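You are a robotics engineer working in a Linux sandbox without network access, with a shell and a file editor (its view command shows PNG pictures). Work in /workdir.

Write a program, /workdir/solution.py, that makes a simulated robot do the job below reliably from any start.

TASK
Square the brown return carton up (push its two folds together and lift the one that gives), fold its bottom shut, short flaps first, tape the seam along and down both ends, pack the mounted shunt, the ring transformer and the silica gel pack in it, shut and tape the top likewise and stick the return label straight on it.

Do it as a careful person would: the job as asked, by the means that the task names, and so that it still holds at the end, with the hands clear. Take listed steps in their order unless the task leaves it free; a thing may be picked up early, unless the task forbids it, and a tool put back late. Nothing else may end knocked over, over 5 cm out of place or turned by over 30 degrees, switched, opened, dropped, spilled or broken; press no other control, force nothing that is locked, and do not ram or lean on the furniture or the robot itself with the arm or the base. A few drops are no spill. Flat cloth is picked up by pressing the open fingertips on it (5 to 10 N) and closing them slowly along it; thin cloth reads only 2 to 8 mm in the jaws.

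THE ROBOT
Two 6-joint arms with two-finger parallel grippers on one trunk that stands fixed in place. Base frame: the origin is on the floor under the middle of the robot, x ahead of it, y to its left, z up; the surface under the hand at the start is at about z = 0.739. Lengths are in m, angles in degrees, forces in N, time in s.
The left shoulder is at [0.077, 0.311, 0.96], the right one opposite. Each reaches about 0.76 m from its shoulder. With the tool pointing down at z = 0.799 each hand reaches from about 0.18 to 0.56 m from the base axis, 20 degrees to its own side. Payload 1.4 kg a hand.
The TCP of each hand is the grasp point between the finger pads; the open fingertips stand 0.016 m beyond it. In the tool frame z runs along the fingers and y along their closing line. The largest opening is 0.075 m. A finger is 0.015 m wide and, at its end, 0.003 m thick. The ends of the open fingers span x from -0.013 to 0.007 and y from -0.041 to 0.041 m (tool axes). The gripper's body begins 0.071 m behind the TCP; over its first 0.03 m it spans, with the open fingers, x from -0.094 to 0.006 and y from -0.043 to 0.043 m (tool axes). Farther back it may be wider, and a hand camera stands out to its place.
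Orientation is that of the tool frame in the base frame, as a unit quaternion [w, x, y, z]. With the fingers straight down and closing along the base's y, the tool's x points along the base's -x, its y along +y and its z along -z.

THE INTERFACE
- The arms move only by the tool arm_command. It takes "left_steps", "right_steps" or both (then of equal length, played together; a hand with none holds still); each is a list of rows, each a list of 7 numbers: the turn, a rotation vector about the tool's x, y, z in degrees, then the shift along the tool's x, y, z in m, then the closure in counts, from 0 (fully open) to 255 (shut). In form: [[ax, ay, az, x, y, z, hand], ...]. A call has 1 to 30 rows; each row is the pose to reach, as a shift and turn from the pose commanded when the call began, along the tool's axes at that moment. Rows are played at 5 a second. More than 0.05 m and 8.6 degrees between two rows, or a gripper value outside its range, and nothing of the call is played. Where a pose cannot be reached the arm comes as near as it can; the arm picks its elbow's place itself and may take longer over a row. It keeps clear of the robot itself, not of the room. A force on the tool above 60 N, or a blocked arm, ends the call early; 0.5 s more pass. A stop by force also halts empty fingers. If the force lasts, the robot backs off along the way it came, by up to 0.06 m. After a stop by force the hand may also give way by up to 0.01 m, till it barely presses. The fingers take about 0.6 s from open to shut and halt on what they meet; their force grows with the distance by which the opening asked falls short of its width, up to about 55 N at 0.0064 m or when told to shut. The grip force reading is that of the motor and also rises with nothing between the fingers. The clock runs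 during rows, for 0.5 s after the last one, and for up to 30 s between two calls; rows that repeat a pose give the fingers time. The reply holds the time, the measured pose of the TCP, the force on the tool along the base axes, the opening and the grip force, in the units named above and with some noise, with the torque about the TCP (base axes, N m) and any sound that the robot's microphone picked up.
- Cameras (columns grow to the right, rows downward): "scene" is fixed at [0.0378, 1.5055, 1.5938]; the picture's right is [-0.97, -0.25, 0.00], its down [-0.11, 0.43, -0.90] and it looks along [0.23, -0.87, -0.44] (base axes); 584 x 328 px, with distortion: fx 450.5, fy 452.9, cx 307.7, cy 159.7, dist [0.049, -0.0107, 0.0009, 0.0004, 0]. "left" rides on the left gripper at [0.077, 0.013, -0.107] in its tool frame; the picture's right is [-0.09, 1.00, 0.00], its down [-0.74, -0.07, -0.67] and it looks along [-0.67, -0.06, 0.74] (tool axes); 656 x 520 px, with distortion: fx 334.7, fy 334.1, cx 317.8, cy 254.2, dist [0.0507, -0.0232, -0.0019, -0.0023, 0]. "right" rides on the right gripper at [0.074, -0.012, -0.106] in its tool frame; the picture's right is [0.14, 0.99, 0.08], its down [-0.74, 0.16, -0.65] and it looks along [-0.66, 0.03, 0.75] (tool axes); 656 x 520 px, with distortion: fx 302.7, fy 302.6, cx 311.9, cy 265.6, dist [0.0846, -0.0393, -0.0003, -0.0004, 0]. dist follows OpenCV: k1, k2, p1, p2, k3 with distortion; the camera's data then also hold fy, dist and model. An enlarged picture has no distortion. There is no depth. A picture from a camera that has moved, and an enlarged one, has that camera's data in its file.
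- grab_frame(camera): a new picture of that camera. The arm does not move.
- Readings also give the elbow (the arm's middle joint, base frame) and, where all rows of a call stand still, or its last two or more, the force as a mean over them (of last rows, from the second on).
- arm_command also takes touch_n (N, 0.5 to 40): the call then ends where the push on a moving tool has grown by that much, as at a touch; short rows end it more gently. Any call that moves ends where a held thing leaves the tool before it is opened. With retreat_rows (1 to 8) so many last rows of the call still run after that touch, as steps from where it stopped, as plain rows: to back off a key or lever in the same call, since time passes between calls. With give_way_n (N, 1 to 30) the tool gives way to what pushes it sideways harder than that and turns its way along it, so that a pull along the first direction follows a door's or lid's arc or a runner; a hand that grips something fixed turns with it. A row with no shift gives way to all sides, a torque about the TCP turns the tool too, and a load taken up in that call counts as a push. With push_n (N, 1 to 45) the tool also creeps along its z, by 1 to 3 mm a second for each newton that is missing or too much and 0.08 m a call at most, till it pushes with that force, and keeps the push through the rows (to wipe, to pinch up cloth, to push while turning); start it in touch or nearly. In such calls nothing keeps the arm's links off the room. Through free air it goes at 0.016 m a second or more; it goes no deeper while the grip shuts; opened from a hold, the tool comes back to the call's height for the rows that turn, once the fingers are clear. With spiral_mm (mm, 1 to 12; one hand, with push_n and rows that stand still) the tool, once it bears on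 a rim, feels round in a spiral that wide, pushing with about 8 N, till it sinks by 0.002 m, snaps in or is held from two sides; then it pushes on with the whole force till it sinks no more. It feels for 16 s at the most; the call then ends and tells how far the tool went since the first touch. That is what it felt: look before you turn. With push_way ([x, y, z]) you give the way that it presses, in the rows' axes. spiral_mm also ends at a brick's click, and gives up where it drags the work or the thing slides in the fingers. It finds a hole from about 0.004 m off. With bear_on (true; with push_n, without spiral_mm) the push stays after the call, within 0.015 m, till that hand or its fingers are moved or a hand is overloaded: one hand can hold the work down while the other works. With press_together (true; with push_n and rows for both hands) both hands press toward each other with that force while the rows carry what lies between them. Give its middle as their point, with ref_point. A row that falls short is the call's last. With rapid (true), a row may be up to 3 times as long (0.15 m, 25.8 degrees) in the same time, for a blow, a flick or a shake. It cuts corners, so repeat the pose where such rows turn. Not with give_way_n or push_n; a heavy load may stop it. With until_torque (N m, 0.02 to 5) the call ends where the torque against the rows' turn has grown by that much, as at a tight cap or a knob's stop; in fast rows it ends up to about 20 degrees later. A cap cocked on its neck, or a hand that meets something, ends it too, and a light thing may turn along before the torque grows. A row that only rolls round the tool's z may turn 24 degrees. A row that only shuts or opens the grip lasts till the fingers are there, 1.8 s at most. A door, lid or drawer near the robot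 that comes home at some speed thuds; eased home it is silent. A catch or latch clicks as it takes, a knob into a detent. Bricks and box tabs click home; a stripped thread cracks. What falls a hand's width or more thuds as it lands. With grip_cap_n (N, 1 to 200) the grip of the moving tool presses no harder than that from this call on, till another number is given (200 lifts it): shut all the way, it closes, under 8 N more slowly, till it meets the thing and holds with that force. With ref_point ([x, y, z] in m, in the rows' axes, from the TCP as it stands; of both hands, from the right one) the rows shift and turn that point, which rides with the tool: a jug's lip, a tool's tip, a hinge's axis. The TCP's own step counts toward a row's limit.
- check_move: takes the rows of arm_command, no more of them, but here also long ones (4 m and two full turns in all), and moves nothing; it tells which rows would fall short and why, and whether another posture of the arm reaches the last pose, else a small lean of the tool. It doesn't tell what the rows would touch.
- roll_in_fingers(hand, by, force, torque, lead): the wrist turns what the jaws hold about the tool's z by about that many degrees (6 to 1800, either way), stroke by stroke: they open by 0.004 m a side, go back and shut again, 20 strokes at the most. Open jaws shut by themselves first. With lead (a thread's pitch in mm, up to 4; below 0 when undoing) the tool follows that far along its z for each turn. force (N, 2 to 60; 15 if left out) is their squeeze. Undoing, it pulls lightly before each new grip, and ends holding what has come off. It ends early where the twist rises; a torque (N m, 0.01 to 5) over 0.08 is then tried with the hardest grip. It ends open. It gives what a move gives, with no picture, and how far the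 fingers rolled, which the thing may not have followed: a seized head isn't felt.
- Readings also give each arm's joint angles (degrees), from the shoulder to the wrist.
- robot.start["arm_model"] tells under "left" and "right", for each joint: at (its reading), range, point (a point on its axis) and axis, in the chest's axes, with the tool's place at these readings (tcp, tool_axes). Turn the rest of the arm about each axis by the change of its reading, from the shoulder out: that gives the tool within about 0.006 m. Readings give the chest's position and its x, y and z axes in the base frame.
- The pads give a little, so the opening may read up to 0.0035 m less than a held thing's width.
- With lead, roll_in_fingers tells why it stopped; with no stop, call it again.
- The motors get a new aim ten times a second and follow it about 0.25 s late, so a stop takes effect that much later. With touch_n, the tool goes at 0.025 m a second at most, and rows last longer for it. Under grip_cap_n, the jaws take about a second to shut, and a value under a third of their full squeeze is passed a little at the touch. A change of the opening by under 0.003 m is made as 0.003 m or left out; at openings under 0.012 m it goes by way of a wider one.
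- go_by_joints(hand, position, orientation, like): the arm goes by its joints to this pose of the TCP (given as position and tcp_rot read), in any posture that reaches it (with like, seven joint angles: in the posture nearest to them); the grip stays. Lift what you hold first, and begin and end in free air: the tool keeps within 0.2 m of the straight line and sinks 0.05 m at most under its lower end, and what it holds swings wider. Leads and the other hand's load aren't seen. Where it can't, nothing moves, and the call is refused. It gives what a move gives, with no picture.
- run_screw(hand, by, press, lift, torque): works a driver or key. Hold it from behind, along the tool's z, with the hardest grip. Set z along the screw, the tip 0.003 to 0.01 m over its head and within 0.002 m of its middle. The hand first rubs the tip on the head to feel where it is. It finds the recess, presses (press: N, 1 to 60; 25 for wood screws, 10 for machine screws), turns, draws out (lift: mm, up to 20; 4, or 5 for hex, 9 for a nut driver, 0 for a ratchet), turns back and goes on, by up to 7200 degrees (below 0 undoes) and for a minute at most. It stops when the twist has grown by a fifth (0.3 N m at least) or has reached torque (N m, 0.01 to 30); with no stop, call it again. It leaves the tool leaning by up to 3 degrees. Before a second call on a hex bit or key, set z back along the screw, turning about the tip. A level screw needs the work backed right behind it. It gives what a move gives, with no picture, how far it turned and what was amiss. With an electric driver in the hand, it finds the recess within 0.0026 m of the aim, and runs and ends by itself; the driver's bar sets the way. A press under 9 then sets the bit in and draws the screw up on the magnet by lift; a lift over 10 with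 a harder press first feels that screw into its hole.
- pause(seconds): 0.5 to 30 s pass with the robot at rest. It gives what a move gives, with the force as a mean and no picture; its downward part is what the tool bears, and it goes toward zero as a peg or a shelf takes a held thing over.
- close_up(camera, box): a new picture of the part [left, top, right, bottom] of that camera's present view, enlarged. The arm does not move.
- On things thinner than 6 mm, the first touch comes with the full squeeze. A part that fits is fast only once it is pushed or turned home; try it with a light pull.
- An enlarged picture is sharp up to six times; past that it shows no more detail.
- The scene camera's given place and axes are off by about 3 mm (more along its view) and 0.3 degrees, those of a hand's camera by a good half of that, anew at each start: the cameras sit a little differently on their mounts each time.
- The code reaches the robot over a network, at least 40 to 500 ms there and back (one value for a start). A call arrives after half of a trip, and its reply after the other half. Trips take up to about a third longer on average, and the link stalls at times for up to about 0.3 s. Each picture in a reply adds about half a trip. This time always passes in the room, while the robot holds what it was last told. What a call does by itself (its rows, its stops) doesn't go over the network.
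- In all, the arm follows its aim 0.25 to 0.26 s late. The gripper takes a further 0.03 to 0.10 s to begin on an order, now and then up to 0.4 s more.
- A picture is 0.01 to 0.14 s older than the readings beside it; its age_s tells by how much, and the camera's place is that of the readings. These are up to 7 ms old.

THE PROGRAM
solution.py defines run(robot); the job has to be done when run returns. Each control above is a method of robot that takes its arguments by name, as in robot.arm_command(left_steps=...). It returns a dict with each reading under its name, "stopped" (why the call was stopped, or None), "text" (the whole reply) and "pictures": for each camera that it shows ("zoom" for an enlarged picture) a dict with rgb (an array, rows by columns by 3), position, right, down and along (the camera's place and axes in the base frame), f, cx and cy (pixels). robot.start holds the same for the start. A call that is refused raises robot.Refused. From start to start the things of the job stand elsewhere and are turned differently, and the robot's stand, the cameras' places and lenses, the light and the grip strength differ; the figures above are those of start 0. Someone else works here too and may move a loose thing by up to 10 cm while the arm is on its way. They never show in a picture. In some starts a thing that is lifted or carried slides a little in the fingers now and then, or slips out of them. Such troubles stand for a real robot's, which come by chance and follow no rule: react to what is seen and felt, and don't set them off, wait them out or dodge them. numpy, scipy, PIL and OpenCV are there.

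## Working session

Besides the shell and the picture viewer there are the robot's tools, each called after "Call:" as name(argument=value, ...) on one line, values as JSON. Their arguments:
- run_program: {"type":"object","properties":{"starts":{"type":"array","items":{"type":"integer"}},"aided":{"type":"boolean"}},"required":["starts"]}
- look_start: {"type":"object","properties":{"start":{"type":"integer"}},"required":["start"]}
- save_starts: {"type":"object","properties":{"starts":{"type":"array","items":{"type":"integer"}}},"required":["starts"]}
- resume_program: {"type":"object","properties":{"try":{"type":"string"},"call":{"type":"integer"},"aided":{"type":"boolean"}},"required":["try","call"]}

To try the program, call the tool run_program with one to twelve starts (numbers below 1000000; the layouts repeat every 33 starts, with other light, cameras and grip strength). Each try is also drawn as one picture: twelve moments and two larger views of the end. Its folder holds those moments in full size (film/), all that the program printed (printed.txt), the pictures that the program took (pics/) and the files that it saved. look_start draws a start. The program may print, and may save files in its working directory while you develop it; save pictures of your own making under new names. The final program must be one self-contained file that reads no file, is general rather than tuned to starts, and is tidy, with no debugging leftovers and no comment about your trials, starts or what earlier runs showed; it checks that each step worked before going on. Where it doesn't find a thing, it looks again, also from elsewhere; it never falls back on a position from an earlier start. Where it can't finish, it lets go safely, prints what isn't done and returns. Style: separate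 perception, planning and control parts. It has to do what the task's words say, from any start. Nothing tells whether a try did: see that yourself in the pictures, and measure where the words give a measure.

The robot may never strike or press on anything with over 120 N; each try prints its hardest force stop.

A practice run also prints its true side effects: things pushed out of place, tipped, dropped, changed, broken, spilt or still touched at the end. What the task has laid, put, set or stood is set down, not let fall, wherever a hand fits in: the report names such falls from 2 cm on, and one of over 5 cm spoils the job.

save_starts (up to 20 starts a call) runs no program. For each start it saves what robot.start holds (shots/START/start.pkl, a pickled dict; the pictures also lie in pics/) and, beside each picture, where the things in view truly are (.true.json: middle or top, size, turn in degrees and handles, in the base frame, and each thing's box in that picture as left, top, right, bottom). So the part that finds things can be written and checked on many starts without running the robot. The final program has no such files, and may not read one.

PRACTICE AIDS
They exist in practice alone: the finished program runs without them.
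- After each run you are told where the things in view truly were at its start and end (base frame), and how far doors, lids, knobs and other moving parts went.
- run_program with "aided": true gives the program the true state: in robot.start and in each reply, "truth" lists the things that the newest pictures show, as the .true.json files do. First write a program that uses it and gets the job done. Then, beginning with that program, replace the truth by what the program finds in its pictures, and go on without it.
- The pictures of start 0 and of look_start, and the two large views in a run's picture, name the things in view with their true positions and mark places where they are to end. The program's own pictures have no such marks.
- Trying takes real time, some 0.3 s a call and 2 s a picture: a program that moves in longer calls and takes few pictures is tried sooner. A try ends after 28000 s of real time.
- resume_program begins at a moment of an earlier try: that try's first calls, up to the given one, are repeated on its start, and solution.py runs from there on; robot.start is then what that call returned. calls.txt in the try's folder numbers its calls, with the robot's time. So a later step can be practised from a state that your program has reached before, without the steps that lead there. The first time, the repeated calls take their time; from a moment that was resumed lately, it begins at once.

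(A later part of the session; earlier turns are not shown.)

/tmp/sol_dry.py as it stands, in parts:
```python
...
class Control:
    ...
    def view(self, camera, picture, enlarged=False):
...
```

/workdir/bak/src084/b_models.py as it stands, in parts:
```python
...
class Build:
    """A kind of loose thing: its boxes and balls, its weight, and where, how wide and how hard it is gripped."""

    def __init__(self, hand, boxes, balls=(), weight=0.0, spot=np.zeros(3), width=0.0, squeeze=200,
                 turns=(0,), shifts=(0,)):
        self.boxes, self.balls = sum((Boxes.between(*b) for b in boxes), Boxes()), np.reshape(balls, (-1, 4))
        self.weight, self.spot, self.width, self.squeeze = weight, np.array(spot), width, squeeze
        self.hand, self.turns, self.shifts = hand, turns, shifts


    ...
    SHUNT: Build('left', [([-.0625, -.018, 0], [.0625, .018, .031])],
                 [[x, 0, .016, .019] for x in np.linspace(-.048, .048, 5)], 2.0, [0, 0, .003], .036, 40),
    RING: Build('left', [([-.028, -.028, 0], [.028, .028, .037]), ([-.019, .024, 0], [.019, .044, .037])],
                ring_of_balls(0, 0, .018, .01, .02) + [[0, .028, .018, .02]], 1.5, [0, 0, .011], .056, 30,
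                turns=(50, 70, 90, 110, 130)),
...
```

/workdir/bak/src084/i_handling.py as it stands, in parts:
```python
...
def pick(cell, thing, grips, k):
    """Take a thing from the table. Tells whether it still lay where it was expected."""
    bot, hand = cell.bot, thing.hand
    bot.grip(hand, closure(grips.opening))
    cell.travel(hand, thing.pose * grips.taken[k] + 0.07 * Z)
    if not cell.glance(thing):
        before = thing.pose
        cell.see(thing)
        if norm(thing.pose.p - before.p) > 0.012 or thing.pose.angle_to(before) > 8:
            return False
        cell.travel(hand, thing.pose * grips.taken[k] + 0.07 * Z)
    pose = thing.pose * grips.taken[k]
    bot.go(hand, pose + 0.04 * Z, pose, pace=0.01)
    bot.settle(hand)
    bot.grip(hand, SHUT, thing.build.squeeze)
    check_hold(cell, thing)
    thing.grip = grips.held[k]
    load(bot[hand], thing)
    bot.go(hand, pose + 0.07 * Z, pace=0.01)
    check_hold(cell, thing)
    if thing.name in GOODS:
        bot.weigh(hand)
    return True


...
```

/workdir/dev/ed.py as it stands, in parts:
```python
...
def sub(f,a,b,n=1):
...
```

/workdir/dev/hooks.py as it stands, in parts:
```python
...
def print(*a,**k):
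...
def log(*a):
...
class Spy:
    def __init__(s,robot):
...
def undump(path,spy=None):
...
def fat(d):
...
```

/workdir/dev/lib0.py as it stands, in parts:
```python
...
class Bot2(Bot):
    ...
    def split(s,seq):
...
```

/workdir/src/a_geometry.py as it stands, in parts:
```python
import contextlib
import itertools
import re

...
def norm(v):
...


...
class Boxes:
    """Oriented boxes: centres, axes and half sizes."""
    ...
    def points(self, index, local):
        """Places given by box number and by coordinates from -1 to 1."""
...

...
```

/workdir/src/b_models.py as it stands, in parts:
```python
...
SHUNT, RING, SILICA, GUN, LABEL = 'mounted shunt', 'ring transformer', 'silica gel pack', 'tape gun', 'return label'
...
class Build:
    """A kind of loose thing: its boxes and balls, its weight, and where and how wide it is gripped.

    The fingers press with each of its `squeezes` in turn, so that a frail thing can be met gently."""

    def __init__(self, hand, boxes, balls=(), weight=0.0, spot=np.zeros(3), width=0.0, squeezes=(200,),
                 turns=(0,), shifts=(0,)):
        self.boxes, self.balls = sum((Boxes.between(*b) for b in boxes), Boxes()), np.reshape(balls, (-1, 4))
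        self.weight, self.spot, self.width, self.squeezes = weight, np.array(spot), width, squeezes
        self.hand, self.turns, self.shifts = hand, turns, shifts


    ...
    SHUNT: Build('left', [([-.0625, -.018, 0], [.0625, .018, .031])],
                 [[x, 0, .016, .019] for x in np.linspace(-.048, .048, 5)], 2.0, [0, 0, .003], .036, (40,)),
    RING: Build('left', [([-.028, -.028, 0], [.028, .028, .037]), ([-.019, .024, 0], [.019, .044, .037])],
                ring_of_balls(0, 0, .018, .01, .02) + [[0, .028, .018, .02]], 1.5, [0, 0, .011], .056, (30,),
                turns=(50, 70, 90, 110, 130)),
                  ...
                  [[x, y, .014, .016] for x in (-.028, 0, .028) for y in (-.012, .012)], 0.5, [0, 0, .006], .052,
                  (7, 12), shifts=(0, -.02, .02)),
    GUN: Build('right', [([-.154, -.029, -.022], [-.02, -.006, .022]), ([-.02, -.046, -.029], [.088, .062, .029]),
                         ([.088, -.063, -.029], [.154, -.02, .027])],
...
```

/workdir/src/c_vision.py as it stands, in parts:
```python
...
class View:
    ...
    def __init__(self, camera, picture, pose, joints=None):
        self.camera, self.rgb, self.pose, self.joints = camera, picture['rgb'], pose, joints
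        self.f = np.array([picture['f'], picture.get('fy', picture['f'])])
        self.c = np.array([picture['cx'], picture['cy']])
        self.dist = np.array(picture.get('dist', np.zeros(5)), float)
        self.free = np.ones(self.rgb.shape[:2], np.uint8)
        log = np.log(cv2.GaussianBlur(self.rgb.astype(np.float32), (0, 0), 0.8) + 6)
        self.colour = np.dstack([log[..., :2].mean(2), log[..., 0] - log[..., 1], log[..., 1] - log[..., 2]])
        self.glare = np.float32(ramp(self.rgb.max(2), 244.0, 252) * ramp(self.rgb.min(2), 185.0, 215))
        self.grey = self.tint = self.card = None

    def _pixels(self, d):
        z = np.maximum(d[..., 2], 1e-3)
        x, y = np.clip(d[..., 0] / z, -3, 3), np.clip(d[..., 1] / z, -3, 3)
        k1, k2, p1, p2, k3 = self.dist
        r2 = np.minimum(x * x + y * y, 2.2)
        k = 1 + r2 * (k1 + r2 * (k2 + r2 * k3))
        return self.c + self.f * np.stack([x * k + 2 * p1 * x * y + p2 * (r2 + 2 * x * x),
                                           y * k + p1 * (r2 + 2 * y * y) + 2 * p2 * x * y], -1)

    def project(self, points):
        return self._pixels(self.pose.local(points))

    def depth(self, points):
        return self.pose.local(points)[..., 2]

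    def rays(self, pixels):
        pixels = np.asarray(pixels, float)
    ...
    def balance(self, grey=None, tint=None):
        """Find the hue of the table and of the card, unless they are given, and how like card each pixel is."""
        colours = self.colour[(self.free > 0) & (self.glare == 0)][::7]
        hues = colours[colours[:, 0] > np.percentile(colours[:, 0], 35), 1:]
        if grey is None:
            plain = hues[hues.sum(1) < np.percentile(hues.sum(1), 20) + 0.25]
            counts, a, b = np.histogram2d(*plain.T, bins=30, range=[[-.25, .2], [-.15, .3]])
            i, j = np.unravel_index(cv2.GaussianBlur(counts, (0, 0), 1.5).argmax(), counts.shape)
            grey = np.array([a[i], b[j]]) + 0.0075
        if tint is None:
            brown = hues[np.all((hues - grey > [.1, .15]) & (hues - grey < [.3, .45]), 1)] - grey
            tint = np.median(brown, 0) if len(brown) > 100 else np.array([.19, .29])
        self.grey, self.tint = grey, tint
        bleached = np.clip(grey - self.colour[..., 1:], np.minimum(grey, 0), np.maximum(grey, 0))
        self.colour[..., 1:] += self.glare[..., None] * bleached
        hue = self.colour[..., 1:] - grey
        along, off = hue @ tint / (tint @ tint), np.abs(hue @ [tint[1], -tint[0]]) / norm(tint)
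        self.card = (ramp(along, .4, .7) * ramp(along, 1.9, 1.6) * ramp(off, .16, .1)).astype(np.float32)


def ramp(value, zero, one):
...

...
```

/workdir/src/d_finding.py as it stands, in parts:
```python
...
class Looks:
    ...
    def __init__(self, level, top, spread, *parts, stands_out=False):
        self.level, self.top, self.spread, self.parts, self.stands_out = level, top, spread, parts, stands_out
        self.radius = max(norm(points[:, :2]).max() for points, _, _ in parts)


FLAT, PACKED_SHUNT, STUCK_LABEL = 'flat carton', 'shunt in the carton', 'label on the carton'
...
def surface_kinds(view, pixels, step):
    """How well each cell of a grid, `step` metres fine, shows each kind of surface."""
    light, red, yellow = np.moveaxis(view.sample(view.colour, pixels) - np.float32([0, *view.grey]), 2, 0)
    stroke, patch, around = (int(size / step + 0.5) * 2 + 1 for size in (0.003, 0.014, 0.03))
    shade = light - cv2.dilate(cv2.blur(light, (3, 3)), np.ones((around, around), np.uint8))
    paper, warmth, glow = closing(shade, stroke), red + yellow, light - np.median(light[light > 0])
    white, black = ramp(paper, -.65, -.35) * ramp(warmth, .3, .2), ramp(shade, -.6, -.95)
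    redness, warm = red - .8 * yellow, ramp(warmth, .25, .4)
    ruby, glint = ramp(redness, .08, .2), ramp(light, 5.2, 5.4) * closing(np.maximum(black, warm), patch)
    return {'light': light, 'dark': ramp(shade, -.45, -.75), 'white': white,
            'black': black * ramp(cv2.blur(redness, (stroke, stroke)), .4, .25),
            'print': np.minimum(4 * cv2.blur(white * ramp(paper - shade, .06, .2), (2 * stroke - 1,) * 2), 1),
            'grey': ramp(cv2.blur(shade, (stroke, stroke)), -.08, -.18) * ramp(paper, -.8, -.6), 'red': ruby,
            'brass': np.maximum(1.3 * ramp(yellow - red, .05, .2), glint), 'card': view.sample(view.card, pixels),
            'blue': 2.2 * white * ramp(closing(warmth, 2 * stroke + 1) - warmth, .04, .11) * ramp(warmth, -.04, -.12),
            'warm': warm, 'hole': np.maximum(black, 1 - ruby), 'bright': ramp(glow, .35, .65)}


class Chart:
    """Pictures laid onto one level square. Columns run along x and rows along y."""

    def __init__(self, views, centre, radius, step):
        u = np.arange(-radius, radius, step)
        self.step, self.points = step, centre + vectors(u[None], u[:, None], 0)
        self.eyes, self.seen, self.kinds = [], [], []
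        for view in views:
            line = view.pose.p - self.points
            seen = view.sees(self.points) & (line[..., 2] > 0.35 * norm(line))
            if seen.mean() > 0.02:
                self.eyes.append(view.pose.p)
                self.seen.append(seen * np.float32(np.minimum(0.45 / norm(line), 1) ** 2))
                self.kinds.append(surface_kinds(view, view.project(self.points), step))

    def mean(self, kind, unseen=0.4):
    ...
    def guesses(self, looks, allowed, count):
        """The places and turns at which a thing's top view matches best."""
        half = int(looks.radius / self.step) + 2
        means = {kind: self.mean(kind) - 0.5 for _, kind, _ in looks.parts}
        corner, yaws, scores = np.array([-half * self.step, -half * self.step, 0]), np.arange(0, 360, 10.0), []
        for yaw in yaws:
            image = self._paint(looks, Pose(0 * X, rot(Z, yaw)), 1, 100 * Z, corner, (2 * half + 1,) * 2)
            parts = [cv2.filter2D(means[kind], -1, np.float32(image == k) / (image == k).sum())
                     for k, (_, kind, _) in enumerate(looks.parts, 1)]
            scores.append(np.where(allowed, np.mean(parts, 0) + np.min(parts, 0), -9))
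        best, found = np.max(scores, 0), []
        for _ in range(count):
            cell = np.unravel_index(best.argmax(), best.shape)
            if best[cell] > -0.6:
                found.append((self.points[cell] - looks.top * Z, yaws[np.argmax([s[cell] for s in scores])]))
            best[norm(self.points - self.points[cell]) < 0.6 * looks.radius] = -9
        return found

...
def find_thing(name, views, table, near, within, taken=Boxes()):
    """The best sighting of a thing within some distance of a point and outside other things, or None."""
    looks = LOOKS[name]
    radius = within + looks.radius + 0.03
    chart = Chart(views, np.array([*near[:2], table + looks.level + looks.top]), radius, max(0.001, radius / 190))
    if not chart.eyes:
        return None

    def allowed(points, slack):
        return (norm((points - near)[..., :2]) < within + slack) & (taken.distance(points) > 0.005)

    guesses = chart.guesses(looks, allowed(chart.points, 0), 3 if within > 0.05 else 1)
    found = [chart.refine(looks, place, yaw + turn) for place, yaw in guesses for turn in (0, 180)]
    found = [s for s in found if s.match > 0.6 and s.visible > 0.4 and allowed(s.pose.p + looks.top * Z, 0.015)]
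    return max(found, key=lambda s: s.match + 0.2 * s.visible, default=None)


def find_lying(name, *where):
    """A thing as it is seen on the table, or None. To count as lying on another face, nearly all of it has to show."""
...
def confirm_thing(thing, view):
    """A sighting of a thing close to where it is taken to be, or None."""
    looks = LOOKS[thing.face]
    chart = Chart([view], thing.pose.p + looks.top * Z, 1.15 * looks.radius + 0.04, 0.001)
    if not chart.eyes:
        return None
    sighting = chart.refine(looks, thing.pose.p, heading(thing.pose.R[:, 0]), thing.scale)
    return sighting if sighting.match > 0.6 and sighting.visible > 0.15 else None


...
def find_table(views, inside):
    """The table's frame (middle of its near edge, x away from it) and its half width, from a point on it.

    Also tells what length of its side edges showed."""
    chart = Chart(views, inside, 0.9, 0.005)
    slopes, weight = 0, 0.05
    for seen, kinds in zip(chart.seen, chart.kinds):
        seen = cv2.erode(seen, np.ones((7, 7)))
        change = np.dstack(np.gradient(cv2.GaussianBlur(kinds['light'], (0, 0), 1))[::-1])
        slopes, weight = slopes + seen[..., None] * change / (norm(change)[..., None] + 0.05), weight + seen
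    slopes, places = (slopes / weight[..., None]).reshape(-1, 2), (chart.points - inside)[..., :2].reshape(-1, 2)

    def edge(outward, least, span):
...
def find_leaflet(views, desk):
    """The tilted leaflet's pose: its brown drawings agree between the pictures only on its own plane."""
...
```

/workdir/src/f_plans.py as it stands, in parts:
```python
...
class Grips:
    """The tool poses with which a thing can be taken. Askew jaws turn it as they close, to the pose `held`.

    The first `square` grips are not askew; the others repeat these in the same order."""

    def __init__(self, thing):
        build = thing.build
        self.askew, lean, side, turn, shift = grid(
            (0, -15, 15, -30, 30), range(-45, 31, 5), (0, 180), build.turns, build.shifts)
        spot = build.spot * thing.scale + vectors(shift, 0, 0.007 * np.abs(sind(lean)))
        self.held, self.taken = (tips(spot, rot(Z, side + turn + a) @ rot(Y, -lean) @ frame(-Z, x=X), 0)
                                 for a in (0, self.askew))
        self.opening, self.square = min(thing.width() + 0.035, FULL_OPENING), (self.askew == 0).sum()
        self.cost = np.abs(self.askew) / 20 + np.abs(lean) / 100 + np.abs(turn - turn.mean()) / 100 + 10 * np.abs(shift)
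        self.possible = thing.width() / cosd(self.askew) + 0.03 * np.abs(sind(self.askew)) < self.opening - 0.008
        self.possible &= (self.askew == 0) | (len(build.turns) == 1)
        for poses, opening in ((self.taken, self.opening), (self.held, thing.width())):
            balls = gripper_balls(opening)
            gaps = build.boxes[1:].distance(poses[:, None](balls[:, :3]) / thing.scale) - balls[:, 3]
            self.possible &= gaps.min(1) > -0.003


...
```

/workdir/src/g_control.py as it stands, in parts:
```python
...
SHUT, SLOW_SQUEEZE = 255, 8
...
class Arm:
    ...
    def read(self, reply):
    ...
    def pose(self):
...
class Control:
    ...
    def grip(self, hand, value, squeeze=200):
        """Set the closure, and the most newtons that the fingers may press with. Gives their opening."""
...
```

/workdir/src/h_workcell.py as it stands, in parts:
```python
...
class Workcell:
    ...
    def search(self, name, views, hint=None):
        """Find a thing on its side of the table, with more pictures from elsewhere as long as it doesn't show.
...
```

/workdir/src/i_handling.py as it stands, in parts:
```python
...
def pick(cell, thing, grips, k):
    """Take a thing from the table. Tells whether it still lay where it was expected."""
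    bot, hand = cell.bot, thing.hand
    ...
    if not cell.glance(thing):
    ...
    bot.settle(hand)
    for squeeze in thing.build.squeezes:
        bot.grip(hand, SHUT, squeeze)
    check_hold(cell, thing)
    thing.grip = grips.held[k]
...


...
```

View /workdir/dev/m.png

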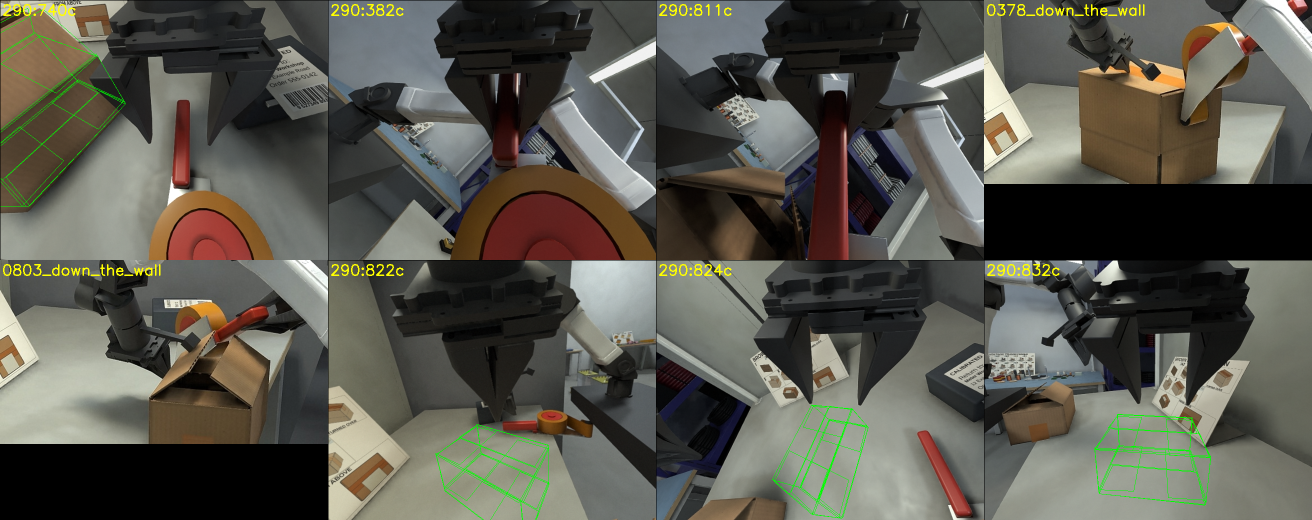

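```bash
cd /workdir
python3 - <<'E'
import glob,re,numpy as np,collections
H=[];E=collections.defaultdict(list)
for f in sorted(glob.glob('runs/07[0-9]_*/log.txt')+glob.glob('runs/08*_*/log.txt')):
    for l in open(f):
        m=re.search(r'HELD cut tape gun \[(.*)\]',l)
        if m: H.append((f[5:-8],l.split()[0],np.array(m[1].split(),float)))
        m=re.search(r' roll \((.*?)\) \[(.*?)\]',l)
        if m and '290' not in f:
            a=eval(m[1]); p=np.array(m[2].split(),float); E[a].append(np.abs(p-[a[0]*1e3,0,a[1]*1e3]))
print(len(H),[(f,k,h) for f,k,h in H if np.abs(h).max()>8])
for a,e in E.items():
    if len(e)>30: print(a,len(e),np.percentile(e,95,axis=0).round(),np.max(e,0))
E
grep -n "^def \|^class " src/j_*.py | tr '\n' ' '; sed -n '/^def lead_by_flaps/,/^def fold_short/p;/^def hold_shut/,/^class Taping/p' src/j_*.py; sed -n '/^def clear_gun_place/,$p' src/k_*.py
```

```text
142 [('086_start290', '811', array([68.,  1., 15.]))]
(-0.143, -0.057, 0) 49 [3. 3. 4.] [5. 3. 4.]
(-0.125, -0.057, 0) 146 [6. 3. 6.] [8. 5. 7.]
(-0.125, -0.014, 0) 141 [10.  3.  4.] [16.  4.  8.]
(-0.126, -0.014, 0) 140 [4. 3. 9.] [ 5.  6. 15.]
(-0.132, 0.018, 0) 140 [ 4.  3. 10.] [ 6.  4. 12.]
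(-0.1, 0.016, 0) 140 [2. 2. 3.] [6. 3. 5.]
(-0.1, 0.011, 0) 174 [4. 3. 4.] [5. 6. 8.]
(-0.04, 0.011, 0) 140 [17.  3.  5.] [21.  5.  8.]
(0.06, 0.011, 20) 140 [4. 2. 4.] [4. 4. 6.]
(0.096, 0.011, 20) 140 [4. 3. 4.] [4. 4. 5.]
(0.096, 0.012, 20) 140 [3. 6. 5.] [4. 7. 7.]
(0.11, 0.022, 48) 140 [4. 4. 3.] [5. 4. 5.]
(0.136, 0.018, 48) 140 [2. 3. 4.] [4. 4. 6.]
(0.132, -0.016, 48) 140 [3. 2. 2.] [4. 3. 3.]
(0.125, -0.016, 48) 143 [7. 5. 5.] [9. 6. 6.]
(0.125, -0.057, 48) 49 [6. 3. 3.] [7. 4. 4.]
(0.125, -0.057, 41) 49 [7. 3. 5.] [8. 4. 5.]
(0.125, -0.057, 36) 51 [7. 6. 4.] [10.  7.  7.]
(0.15, -0.05, 40) 140 [3. 6. 9.] [ 4. 12. 13.]
(-0.125, -0.048, 0) 52 [5. 2. 5.] [6. 3. 5.]
(-0.143, -0.046, 0) 67 [3. 2. 4.] [4. 3. 5.]
(-0.125, -0.046, 0) 136 [5. 3. 5.] [7. 4. 6.]
(0.125, -0.046, 48) 66 [8. 4. 3.] [9. 4. 3.]
(0.125, -0.046, 41) 66 [9. 3. 4.] [11.  4.  4.]
(0.125, -0.046, 36) 66 [4. 5. 9.] [ 5. 10. 10.]
6:def approach(cell, hand, pose, opening): 13:def drag_carton(cell, place, turn, force): 24:def lay_flat_ready(cell): 40:def pin_down(bot, stop, inward, force=11.0): 64:def open_walls(cell): 92:def needs_squaring(cell): 98:def square_up(cell): 107:def pinch(cell, hand, way, opening): 117:def lead_by_flaps(cell, ways, after, weight): 136:def tip_over(cell, force=5.0): 152:def set_up(cell, end, yaw): 173:def bend(cell, hand, push, force): 199:def fold_short_flaps(cell, end): 224:def fold_long_flaps(cell, end): 248:def hold_shut(cell, force=15.0): 262:class Taping: 340:def lift_off(cell, hand, shift): 344:def steady(cell, pose, force=13.0): 352:def is_taped(cell): 370:def tape_seam(cell): def lead_by_flaps(cell, ways, after, weight):
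    """Pinch flaps, follow a way with each while bearing a weight, and let go. The carton is then to be as `after`."""
    bot, middle = cell.bot, cell.carton.middle
    cell.rest(*(hand for hand in HANDS if hand not in ways))
    for hand, way in ways.items():
        pinch(cell, hand, way, 0.042)
        bot[hand].carry(weight=weight / len(ways), middle=way[1].local(middle) * (len(ways) == 1 and weight > 0))
    cell.doubts = [after]
    bot.move({hand: way[2:-2] for hand, way in ways.items()}, pace=0.012, hold=6)
    bot.move({hand: [way[-2]] for hand, way in ways.items()}, pace=0.006)
    for hand in ways:
        bot[hand].carry()
    bot.move({hand: [way[-2]] for hand, way in ways.items()})
    for hand, way in ways.items():
        bot.grip(hand, closure(0.032))
        bot.go(hand, way[-1])
    cell.expect(after)


def tip_over(cell, force=5.0):
    bot, before = cell.bot, cell.carton
    plans, left, motion = plan_tip_over(cell, force)
    for hand, (way, pad) in plans.items():
        bot[hand].carry(point=pad)
        approach(cell, hand, way[0], FULL_OPENING)
    for hand, (way, _) in plans.items():
        bot.settle(hand, way[1] + 0.005 * SIDE[hand] * left)
    cell.doubts = [before.moved(motion).resting(cell.table)]
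    for stages, share, pace in (([1], 0, .01), ([1], 1, .01), ([2], 1, .008), ([3, 4, 5, 6], 1, .012),
                                ([7], 1, .006), ([7, 8], 0, .015)):
        bot.move({hand: [Step(way[k], force=-SIDE[hand] * share * force * left + 0.5 * Z * (1 < k < 5)) for k in stages]
                  for hand, (way, _) in plans.items()}, pace=pace)
    cell.expect(cell.doubts[0])


def set_up(cell, end, yaw):
    """Stand the carton on the work spot, with this end up and its seam at this heading."""
    place, weight = cell.spot + SHIFTS[yaw], CARTON_WEIGHT + sum(BUILDS[name].weight for name in cell.packed)
    for _ in range(5):
        carton = cell.carton
        off = norm((carton.middle - place)[:2] * [1, 0.6 if yaw == ACROSS else 1])
        for arm in cell.bot.arms.values():
            arm.carry()
        if needs_squaring(cell):
            open_walls(cell)
        elif carton.upper_end is None:
            lead_by_flaps(cell, *plan_stand_up(cell, end, place, yaw + np.array([0, -10, 15, 30, 45, 60])), weight)
        elif carton.upper_end != end:
            tip_over(cell)
        elif off > 0.027 or abs(wrap(heading(carton.pose.R[:, 0]) - yaw, 180)) > 6:
            lead_by_flaps(cell, *plan_turn(cell, place, yaw), weight)
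        else:
            return
    raise Failure('the carton does not stand where it should')


def bend(cell, hand, push, force):
    """Fold a flap with as much force as it needs, crease it and let it come back. The other hand holds against."""
    bot, arm, holder = cell.bot, cell.bot[hand], cell.bot[OTHER[hand]]
    arm.carry(point=TIP)
    start = push.stages()[1][0]
    approach(cell, hand, start.pose, FULL_OPENING * (1 - start.grip / SHUT))
    held_at, held_goal, aim = holder.pose(TIP), holder.goal, push.first + 15

    def go(*rows):
        steps = [push.step(*row) for row in rows]
        against = [Step(held_goal, force=-step.force * [1, 1, 0]) for step in steps]
        bot.move({hand: steps, holder.hand: against}, pace=0.008)

    go((push.first,), (push.first + 3, 2.0, push.first), (aim, 0.8 * force, push.first + 5))
    for _ in range(20):
        angle, radius = push.read(arm, (holder.pose(TIP) - held_at) * [1, 1, 0])
        if angle > push.last - 7 or radius < 0.025 or force >= (16 if angle < 120 else 9):
            break
        force = float(np.clip(force + 0.13 * (aim - angle), 2, 16))
        aim = min(angle + 17, push.last)
        go(((angle + aim) / 2, force, angle), (aim, force, (angle + aim) / 2))
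    bot.pause(4.0)
    go(*[(a, share * force, a) for a, share in zip(np.linspace(1, 0.55, 6) * aim, (.7, .5, .35, .2, 0, 0))])
    bot.go(hand, arm.goal + 0.03 * Z)


def fold_short_flaps(cell, end):
def hold_shut(cell, force=15.0):
    bot = cell.bot
    opening = np.clip(WIDTH + 0.03 - 2 * FLAP * sind(cell.carton.upper_flaps()[::2].min()), 0.06, FULL_OPENING)
    bot['left'].carry(point=TIP)
    way = plan_hold(cell, opening, force)
    approach(cell, 'left', way[0], opening)
    bot.settle('left')
    for pose, share in ((way[1], 0.3), (way[2], 0.7), (way[2], 1)):
        bot.go('left', Step(pose, force=-share * force * Z), pace=0.006)
    if bot['left'].pose.p[2] > way[2].p[2] + 0.015:
        raise Failure('the flaps do not go down')
    cell.carton, cell.doubts = cell.carton.folded(range(4), 90), [cell.carton]


class Taping:
def clear_gun_place(cell):
    """Slide the carton off the place where the gun was found. Tells whether that is free."""
    def gap():
        gun = cell.things[GUN]
        return cell.carton.panels.distance(gun.home(gun.balls()[:, :3])).min()

    for _ in range(3):
        if gap() < 0.07:
            drag_carton(cell, cell.carton.middle + (0.11 - gap()) * Y, 0.0, 7.0)
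    return gap() > 0.04


def put_gun_back(cell):
    gun = cell.things[GUN]
    if norm(gun.pose.p - gun.home.p) > 0.02 or gun.pose.angle_to(gun.home) > 15:
        if clear_gun_place(cell):
            grips = Grips(gun)
            wanted, places = plan_return(cell, gun, grips)
            put(cell, gun, places[fetch(cell, gun, grips, wanted)])
        else:
            print('The tape gun is left beside the carton, which stands in its place.')
    cell.rest(*HANDS)


STEPS = (('find the things', Workcell.survey),
         ('square the carton up', square_up),
         ('fold the short bottom flaps', fold_short_flaps, BOTTOM),
         ('fold the long bottom flaps', fold_long_flaps, BOTTOM),
         ('tape the bottom', tape_seam),
         ('turn the carton over', set_up, TOP, PACKING),
         *(('pack the ' + name, pack, name) for name in GOODS),
         ('fold the short top flaps', fold_short_flaps, TOP),
         ('fold the long top flaps', fold_long_flaps, TOP),
         ('tape the top', tape_seam),
         ('stick the label on', stick_label),
         ('put the tape gun back', put_gun_back))


def attempt(cell, name, step, *arguments):
    """Do one step. After a failure let go, look anew and try again. Tells whether it was done."""
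    for arm in cell.bot.arms.values():
        arm.shortfalls = []
    for k in range(8):
        try:
            if k:
                let_go(cell)
                look_anew(cell)
            step(cell, *arguments)
            return True
        except Exception as failure:
            print('Trouble while trying to %s: %s.' % (name, failure))
    return False


def run(robot):
    cell = Workcell(robot)
    for k, step in enumerate(STEPS):
        if not attempt(cell, *step):
            attempt(cell, 'let go', let_go)
            print('Not done: %s.' % ', '.join(name for name, *_ in STEPS[k:]))
            return
    print('The carton is packed, taped and labelled.')
```

```bash
cd /workdir && sed -n '/^def fold_short/,/^def hold_shut/p' src/j_*.py | head -48; sed -n '/^def plan_turn/,/^def plan_tip/p' src/f_*.py | head -30; grep -n "def flap_pinches" -A14 src/f_*.py; grep -n "def gun_at" -A22 src/f_*.py | cut -d- -f2-; grep -n "^SHIFTS\|^ACROSS" src/*.py
```

```text
def fold_short_flaps(cell, end):
    """One hand holds the near long flap while the other folds; first the flap whose push squares the walls.

    Walls that can still give are locked beforehand, by a crease in that flap."""
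    for _ in range(6):
        set_up(cell, end, ACROSS)
        carton = cell.carton
        first = (carton.side(-X, (0, 2)) + (1 if carton.opening < 90 else 3)) % 4
        sides = [side for side in (first, 4 - first) if carton.upper_flaps()[side] < 70]
        if not sides:
            return
        if carton.can_shear() and carton.upper_flaps()[1::2].max() < 18:
            lead_by_flaps(cell, *plan_creasing(cell, first), -2.0)
            continue
        hand, push, way = plan_short_flap(cell, sides[0])
        pinch(cell, OTHER[hand], way, 0.04)
        cell.bot[OTHER[hand]].carry(point=way[1].local(push.hinge + 0.04 * Z))
        bend(cell, hand, push, 5.0)
        cell.bot[OTHER[hand]].carry()
        cell.bot.grip(OTHER[hand], closure(0.035))
        cell.bot.go(OTHER[hand], way[0])
        cell.expect(Carton(carton.pose, 88, carton.folded(sides[:1], 88).flaps))
    raise Failure('the short flaps do not stay folded')


def fold_long_flaps(cell, end):
    """One hand backs the opposite wall while the other folds; first the far flap.

    A push on an upright flap would tip the empty carton, so there the flap is creased beforehand."""
    for _ in range(7):
        if cell.carton.upper_end != end or cell.carton.standing_sides():
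            set_up(cell, end, ASLANT)
        carton = cell.carton
        far = carton.side(X + Y, (0, 2))
        sides = [side for side in (far, 2 - far) if carton.upper_flaps()[side] < 42]
        if not sides:
            return
        if not cell.packed and carton.upper_flaps()[sides[0]] < 10:
            lead_by_flaps(cell, *plan_creasing(cell, sides[0]), -5.0)
            continue
        hand, push, way = plan_long_flap(cell, sides[0])
        approach(cell, OTHER[hand], way[0], LONG_FLAP_OPENINGS[OTHER[hand]])
        cell.bot.settle(OTHER[hand], way[1])
        bend(cell, hand, push, 6.0)
        cell.bot.go(OTHER[hand], Step(way[1], force=0 * Z), way[0])
        cell.expect(carton.folded(sides[:1], 52))
    raise Failure('the long flaps do not stay folded')

def plan_turn(cell, place, yaw):
    """Pinches on standing long flaps that lift the carton to a place and heading.

    The packed carton takes both hands. They spread its flaps a little, and go only half the way of a wide turn."""
    carton, options = cell.carton, {}
    turn = wrap(yaw - heading(carton.pose.R[:, 0]), 180)
    shares = np.linspace(0, 0.5 if cell.packed and abs(turn) > 48 else 1, 5)
    motions = [carton.slide(carton.middle + s * (place - carton.middle), s * turn) for s in shares]
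    for hand, side in itertools.product(HANDS, carton.standing_sides()):
        spread = carton.folded([side], 0.5 * carton.upper_flaps()[side] - 6) if cell.packed else carton
        pinch, lean, along, others = flap_pinches(spread, side, (-.06, -.03, 0, .03, .06))
        ways = Pose.row([pinch + 0.045 * Z, pinch] + [m * pinch + 0.02 * Z for m in motions]
                        + [motions[-1] * pinch + z * Z for z in (0, 0.045)])
        work = [others] * 2 + [others.at(m) for m in motions + motions[-1:] * 2]
        cost = np.abs(lean) / 200 + (10 if cell.packed else 3) * np.abs(along)
        options[hand, side] = Options(cell.bot[hand], ways, cell.room('carton'), work, cost, 0.04, bare=0)
    if cell.packed and len(options) == 4:
        pair = max(({'left': options['left', side], 'right': options['right', 2 - side]} for side in (0, 2)),
                   key=lambda pair: pair['right'].beside(pair['left'], 0.03)[0])
        return {hand: pair[hand].ways[rank] for hand, rank in best_pair(pair).items()}, carton.moved(motions[-1])
    best, hand = best_of([(some, hand) for (hand, _), some in options.items()], 'turn the carton')
    return {hand: best.ways[0]}, carton.moved(motions[-1])


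def plan_creasing(cell, side):
    """A pinch that bends a flap till it stays leaning inward. On a short flap it also squares the walls."""
    carton = cell.carton
    square, angles = (carton.sheared(92), (15, 35, 55, 29)) if side % 2 else (carton, (15, 30, 45, 20))
    states = [carton, carton.folded([side], 12)] + [square.folded([side], angle) for angle in angles]
    poses, leans, alongs, others = zip(*(flap_pinches(state, side, (-.035, -.02, 0, .02, .035)) for state in states))
293:def flap_pinches(carton, side, alongs):
294-    """Tool poses that pinch a standing flap from above, their lean and place along it, and the other panels."""
295-    flap = 4 + 4 * carton.upper_end + side
296-    up = carton.panels.R[flap, :, 1] * (2 * carton.upper_end - 1)
297-    right = np.cross(Z, carton.outward(side))
298-    spin, lean, along = grid((0, 180), range(-60, 61, 10), alongs)
299-    across = np.cross(up, right)
300-    poses = Pose(carton.panels.C[flap] + 0.018 * up + np.outer(along, right),
301-                 rot(across, lean) @ frame(-up, y=across) @ rot(Z, spin))
302-    return poses, lean, along, carton.panels[np.arange(12) != flap]
303-
304-
305-def plan_turn(cell, place, yaw):
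306-    """Pinches on standing long flaps that lift the carton to a place and heading.
307-
452:def gun_at(x, z, tilt):
    """The gun in the seam's frame with its roller at a point; at tilt 0 its nose points down."""
    return Pose([x, 0, z], rot(Y, float(tilt)) @ np.column_stack([-Z, -X, Y])) * Pose(-ROLLER)


FAR_TILT, TAPE_DOWN = 48, 0.046


def taping_scores(grips):
    """The gun is held with the hand's camera toward its nose and the fingers leaning a little that way."""
    lean = np.degrees(np.arcsin(grips.held.R[:, 0, 2]))
    fit = (grips.askew == 0) & (grips.held.R[:, 0, 0] > 0) & (np.abs(lean - 10) < 6)
    return np.where(fit, 5 - np.abs(lean - 10) / 8, -np.inf)


def plan_steady(cell, seam, grip, force):
    """Where the left fingertip holds the carton: on the laid tape, clear of the gun, and not with its narrow edge."""
    stages = [(.098, .012, 20), (.104, .017, 36), (.136, .018, FAR_TILT),
              (.126, -.016, FAR_TILT), (.126, -TAPE_DOWN, 30)]
    pushes = np.array([[0, 0, -6], [0, 0, 0], [0, 0, 0], [-6, 0, 0], [-6, 0, 0]]) @ seam.R.T
    gun = seam * Pose.row([gun_at(*stage) for stage in stages]) * grip
    x, y, way, dip, spin = grid(
        (-.07, -.055, -.04), (-.008, -.02), range(70, 151, 8), range(25, 56, 5), range(0, 360, 20))
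src/f_plans.py:4:ACROSS, ASLANT, PACKING = -90.0, -28.0, -126.0
src/f_plans.py:5:SHIFTS = {ACROSS: np.zeros(3), ASLANT: np.array([0.03, -0.04, 0]), PACKING: np.array([-0.005, 0.03, 0])}
```

```bash
cd /workdir && cat > /tmp/t.py <<'E'
exec(open('/workdir/dev/d.py').read())
import resource
def mem(t): print(t,resource.getrusage(0).ru_maxrss//1024,'MB',round(time.process_time(),1))
mem('start')
views=[fat(undump(f)[0]) for f in sorted(glob.glob('runs/086_start281/view_*.pkl'))[1:]]; mem('views %d'%len(views))
desk,hw,s=find_table(views,np.array([.5,0,.741])); mem('table')
find_leaflet(views,desk); mem('leaflet')
t=find_lying(GUN,views,.741,desk([.25,-.33,0]),.36,Boxes()); mem('gun'); print(t and t.pose.p)
t=find_lying(SHUNT,views,.741,desk([.25,.33,0]),.36,Boxes()); mem('shunt')
print({k:v.dtype for k,v in Chart(views[:1],desk([.25,0,0]),.3,.01).kinds[0].items()})
E
python3 /tmp/t.py; cat runs/086_start281/printed.txt | wc -c; ls -l --time-style=full-iso runs/086_start281/ | awk '{print $7,$9}' | sort | tail -8; ls -l --time-style=full-iso runs/086_start*/1.ckpt | awk '{print $7}' | cut -c1-8 | tr '\n' ' '; dmesg | tail -3 | cut -c1-200; grep -n "def plan_drag" -A22 src/f_*.py | cut -d- -f2-; sed -n 13,22p src/j_*.py
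```

```text
start 104 MB 0.5
views 20 291 MB 1.4
table 455 MB 2.1
leaflet 455 MB 3.0
gun 515 MB 4.1
[ 0.501 -0.329  0.77 ]
shunt 515 MB 5.3
{'light': dtype('float32'), 'dark': dtype('float32'), 'white': dtype('float32'), 'black': dtype('float32'), 'print': dtype('float32'), 'grey': dtype('float32'), 'red': dtype('float32'), 'brass': dtype('float32'), 'card': dtype('float32'), 'blue': dtype('float32'), 'warm': dtype('float32'), 'hole': dtype('float32'), 'bright': dtype('float32')}
0
04:59:49.202060452 view_0044.pkl
04:59:54.674342215 view_0046.pkl
05:00:01.741968444 view_0049.pkl
05:00:12.946822546 view_0053.pkl
05:00:16.167781634 pics
05:00:16.223987151 view_0055.pkl
05:00:22.036166375 log.txt
05:02:44.640171587 film
05:00:01 04:59:41 05:00:14 04:59:43 05:02:56 05:03:12 04:59:37 05:02:46 05:03:32 05:00:00 04:59:10 218:def plan_drag(cell, place, turn, force):
    """Two fingertips take the flat or shut carton between them by opposite sides and slide it. Gives their steps."""
    carton, plans = cell.carton, []
    corners = carton.panels.corners().reshape(-1, 3)
    middle = np.array([*carton.middle[:2], max(corners[:, 2].max() - 0.018, cell.table + 0.003)])
    shares, squeezes = (0, 0, 0, 0, .25, .5, .75, 1, 1, 1, 1), (0, 0, 0, 1, 1, 1, 1, 1, 0, 0, 0)
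    motions = [carton.slide(middle + s * (place - middle), s * turn) for s in shares]
    lean, spin = grid(range(-20, 21, 10), range(-90, 91, 30))
    for yaw, offset in itertools.product((0, 90), (0, -.5, .5, -.75, .75)):
        left = rot(Z, yaw) @ carton.pose.R[:, 0]
        left *= np.sign(motions[5].R[1] @ left)
        across, options, forces = np.cross(Z, left), {}, {}
        between = middle + offset * np.ptp(corners @ across) / 2 * across
        for hand in HANDS:
            inward = -SIDE[hand] * left
            point = between - (np.ptp(corners @ left) / 2 + 0.004) * inward + np.outer(0.006 * np.abs(sind(lean)), Z)
            tip = tips(point, rot(inward, lean) @ frame(-Z, x=inward) @ rot(Z, spin), 0)
            entry = [tip - 0.012 * inward + 0.04 * Z, tip - 0.012 * inward]
            ways = Pose.row([m * pose for m, pose in zip(motions, entry + [tip] * 7 + entry[::-1])])
            forces[hand] = np.array([s * force * m.R @ inward for m, s in zip(motions, squeezes)])
            cell.bot[hand].carry(point=TIP)
            options[hand] = Options(cell.bot[hand], ways, cell.room('carton', 'table'), forces=forces[hand], keep=12,
                                    cost=np.abs(lean) / 40 + abs(offset) * (2 if cell.packed else 0.3))
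def drag_carton(cell, place, turn, force):
    bot, ways = cell.bot, plan_drag(cell, place, turn, force)
    for hand, way in ways.items():
        approach(cell, hand, way[0].pose, 0)
    for hand, way in ways.items():
        bot.settle(hand, way[1].pose, 0.001)
    for first, last, pace in ((2, 4, 0.004), (4, 8, 0.008), (8, 11, 0.008)):
        bot.move({hand: way[first:last] for hand, way in ways.items()}, pace=pace)
    cell.expect(cell.carton.moved(cell.carton.slide(place, turn)))
bash: dmesg: command not found
```

```bash
cd /workdir && head -20 src/a_*.py | grep import; python3 - <<'E'
exec(open('dev/ed.py').read())
sub('a',"import itertools\n","import functools\nimport itertools\n")
s=open(glob.glob('/workdir/src/c_*.py')[0]).read()
a=s.index('        log = np.log(cv2'); b=s.index('    def _pixels')
sub('c',s[a:b],'''        self.grey = self.tint = self.card = None

    def _raw_colour(self):
        """Brightness, red against green and green against blue, as logarithms, and how overexposed each pixel is."""
        log = np.log(cv2.GaussianBlur(self.rgb.astype(np.float32), (0, 0), 0.8) + 6)
        glare = np.float32(ramp(self.rgb.max(2), 244.0, 252) * ramp(self.rgb.min(2), 185.0, 215))
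        return np.dstack([log[..., :2].mean(2), log[..., 0] - log[..., 1], log[..., 1] - log[..., 2]]), glare

    @property
    @functools.lru_cache(maxsize=4)
    def colour(self):
        """The colours of the balanced picture, with the cast restored where glare has bleached it."""
        colour, glare = self._raw_colour()
        bleached = np.clip(self.grey - colour[..., 1:], np.minimum(self.grey, 0), np.maximum(self.grey, 0))
        colour[..., 1:] += glare[..., None] * bleached
        return colour

''')
sub('c',"""        colours = self.colour[(self.free > 0) & (self.glare == 0)][::7]
""","""        colour, glare = self._raw_colour()
        colours = colour[(self.free > 0) & (glare == 0)][::7]
""")
sub('c',"""        bleached = np.clip(grey - self.colour[..., 1:], np.minimum(grey, 0), np.maximum(grey, 0))
        self.colour[..., 1:] += self.glare[..., None] * bleached
""","")
sub('d',"def __init__(self, views, centre, radius, step):","def __init__(self, views, centre, radius, step, wanted):")
sub('d',"""                self.kinds.append(surface_kinds(view, view.project(self.points), step))
""","""                kinds = surface_kinds(view, view.project(self.points), step)
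                self.kinds.append({kind: kinds[kind] for kind in wanted})
""")
sub('d','"""Pictures laid onto one level square. Columns run along x and rows along y."""','"""Some kinds of surface from pictures laid onto one level square. Columns run along x and rows along y."""')
sub('d',"""        self.radius = max(norm(points[:, :2]).max() for points, _, _ in parts)
""","""        self.radius = max(norm(points[:, :2]).max() for points, _, _ in parts)
        self.kinds = {kind for _, kind, _ in parts}
""")
sub('d',"means = {kind: self.mean(kind) - 0.5 for _, kind, _ in looks.parts}","means = {kind: self.mean(kind) - 0.5 for kind in looks.kinds}")
sub('d',"""    radius = within + looks.radius + 0.03
    chart = Chart(views, np.array([*near[:2], table + looks.level + looks.top]), radius, max(0.001, radius / 190))
""","""    centre, radius = np.array([*near[:2], table + looks.level + looks.top]), within + looks.radius + 0.03
    chart = Chart(views, centre, radius, max(0.001, radius / 190), looks.kinds)
""")
sub('d',"1.15 * looks.radius + 0.04, 0.001)","1.15 * looks.radius + 0.04, 0.001, looks.kinds)")
sub('d',"Chart(views, inside, 0.9, 0.005)","Chart(views, inside, 0.9, 0.005, ['light'])")
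sub('d',"return {'light': light, 'dark'","return {'light': light.copy(), 'dark'")
# silica: one gentle squeeze
sub('b','''its weight, and where and how wide it is gripped.

    The fingers press with each of its `squeezes` in turn, so that a frail thing can be met gently."""''','''its weight, and where, how wide and how hard it is gripped."""''')
sub('b',"squeezes=(200,),","squeeze=200,")
sub('b',"self.squeezes = weight, np.array(spot), width, squeezes","self.squeeze = weight, np.array(spot), width, squeeze")
sub('b',".036, (40,)),",".036, 40),"); sub('b',".056, (30,),",".056, 30,")
sub('b',""".052,
                  (7, 12), shifts=""",""".052, 5,
                  shifts=""")
sub('i',"""    for squeeze in thing.build.squeezes:
        bot.grip(hand, SHUT, squeeze)
""","""    bot.grip(hand, SHUT, thing.build.squeeze)
""")
sub('f',"self.possible &= (self.askew == 0) | (len(build.turns) == 1)","self.possible &= (self.askew == 0) | (len(build.turns) == 1 and build.squeeze > 20)")
sub('f',"Askew jaws turn it as they close, to the pose `held`.","Askew jaws that close hard turn it to the pose `held`.")
E
sed -i 's/^print({k:v.dtype.*//' /tmp/t.py; python3 /tmp/t.py; grep -n "Chart(" src/*.py dev/hooks.py dev/dry.py | cut -c1-90; python3 - <<'E'
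import glob
for f in sorted(glob.glob('runs/07[4-9]_*/log.txt')+glob.glob('runs/08*_*/log.txt')):
    o=[];p=None
    for l in open(f):
        if '>pull' in l: p=l.split()[3]
        if 'pulled' in l and p=='silica': o.append(l.split()[3][0]+l.split()[5][0])
    if o: print(f[5:-8],*o,end=' | ')
E
```

```text
import contextlib
import itertools
import re
import cv2
import numpy as np
from scipy.optimize import least_squares, minimize
from scipy.spatial.transform import Rotation
start 104 MB 0.5
views 20 202 MB 1.8
table 238 MB 3.0
leaflet 238 MB 3.8
gun 269 MB 5.5
[ 0.501 -0.329  0.77 ]
shunt 269 MB 7.2
src/d_finding.py:174:    chart = Chart(views, centre, radius, max(0.001, radius / 190), lo
src/d_finding.py:199:    chart = Chart([view], thing.pose.p + looks.top * Z, 1.15 * looks.
src/d_finding.py:213:    chart = Chart(views, inside, 0.9, 0.005, ['light'])
076_start136 TF | 078_start136 TF | 078_start170 TF | 078_start176 TF | 082_start235 FF TT | 084_start268 TF | 084_start269 TF TF | 086_start275 TF | 
```

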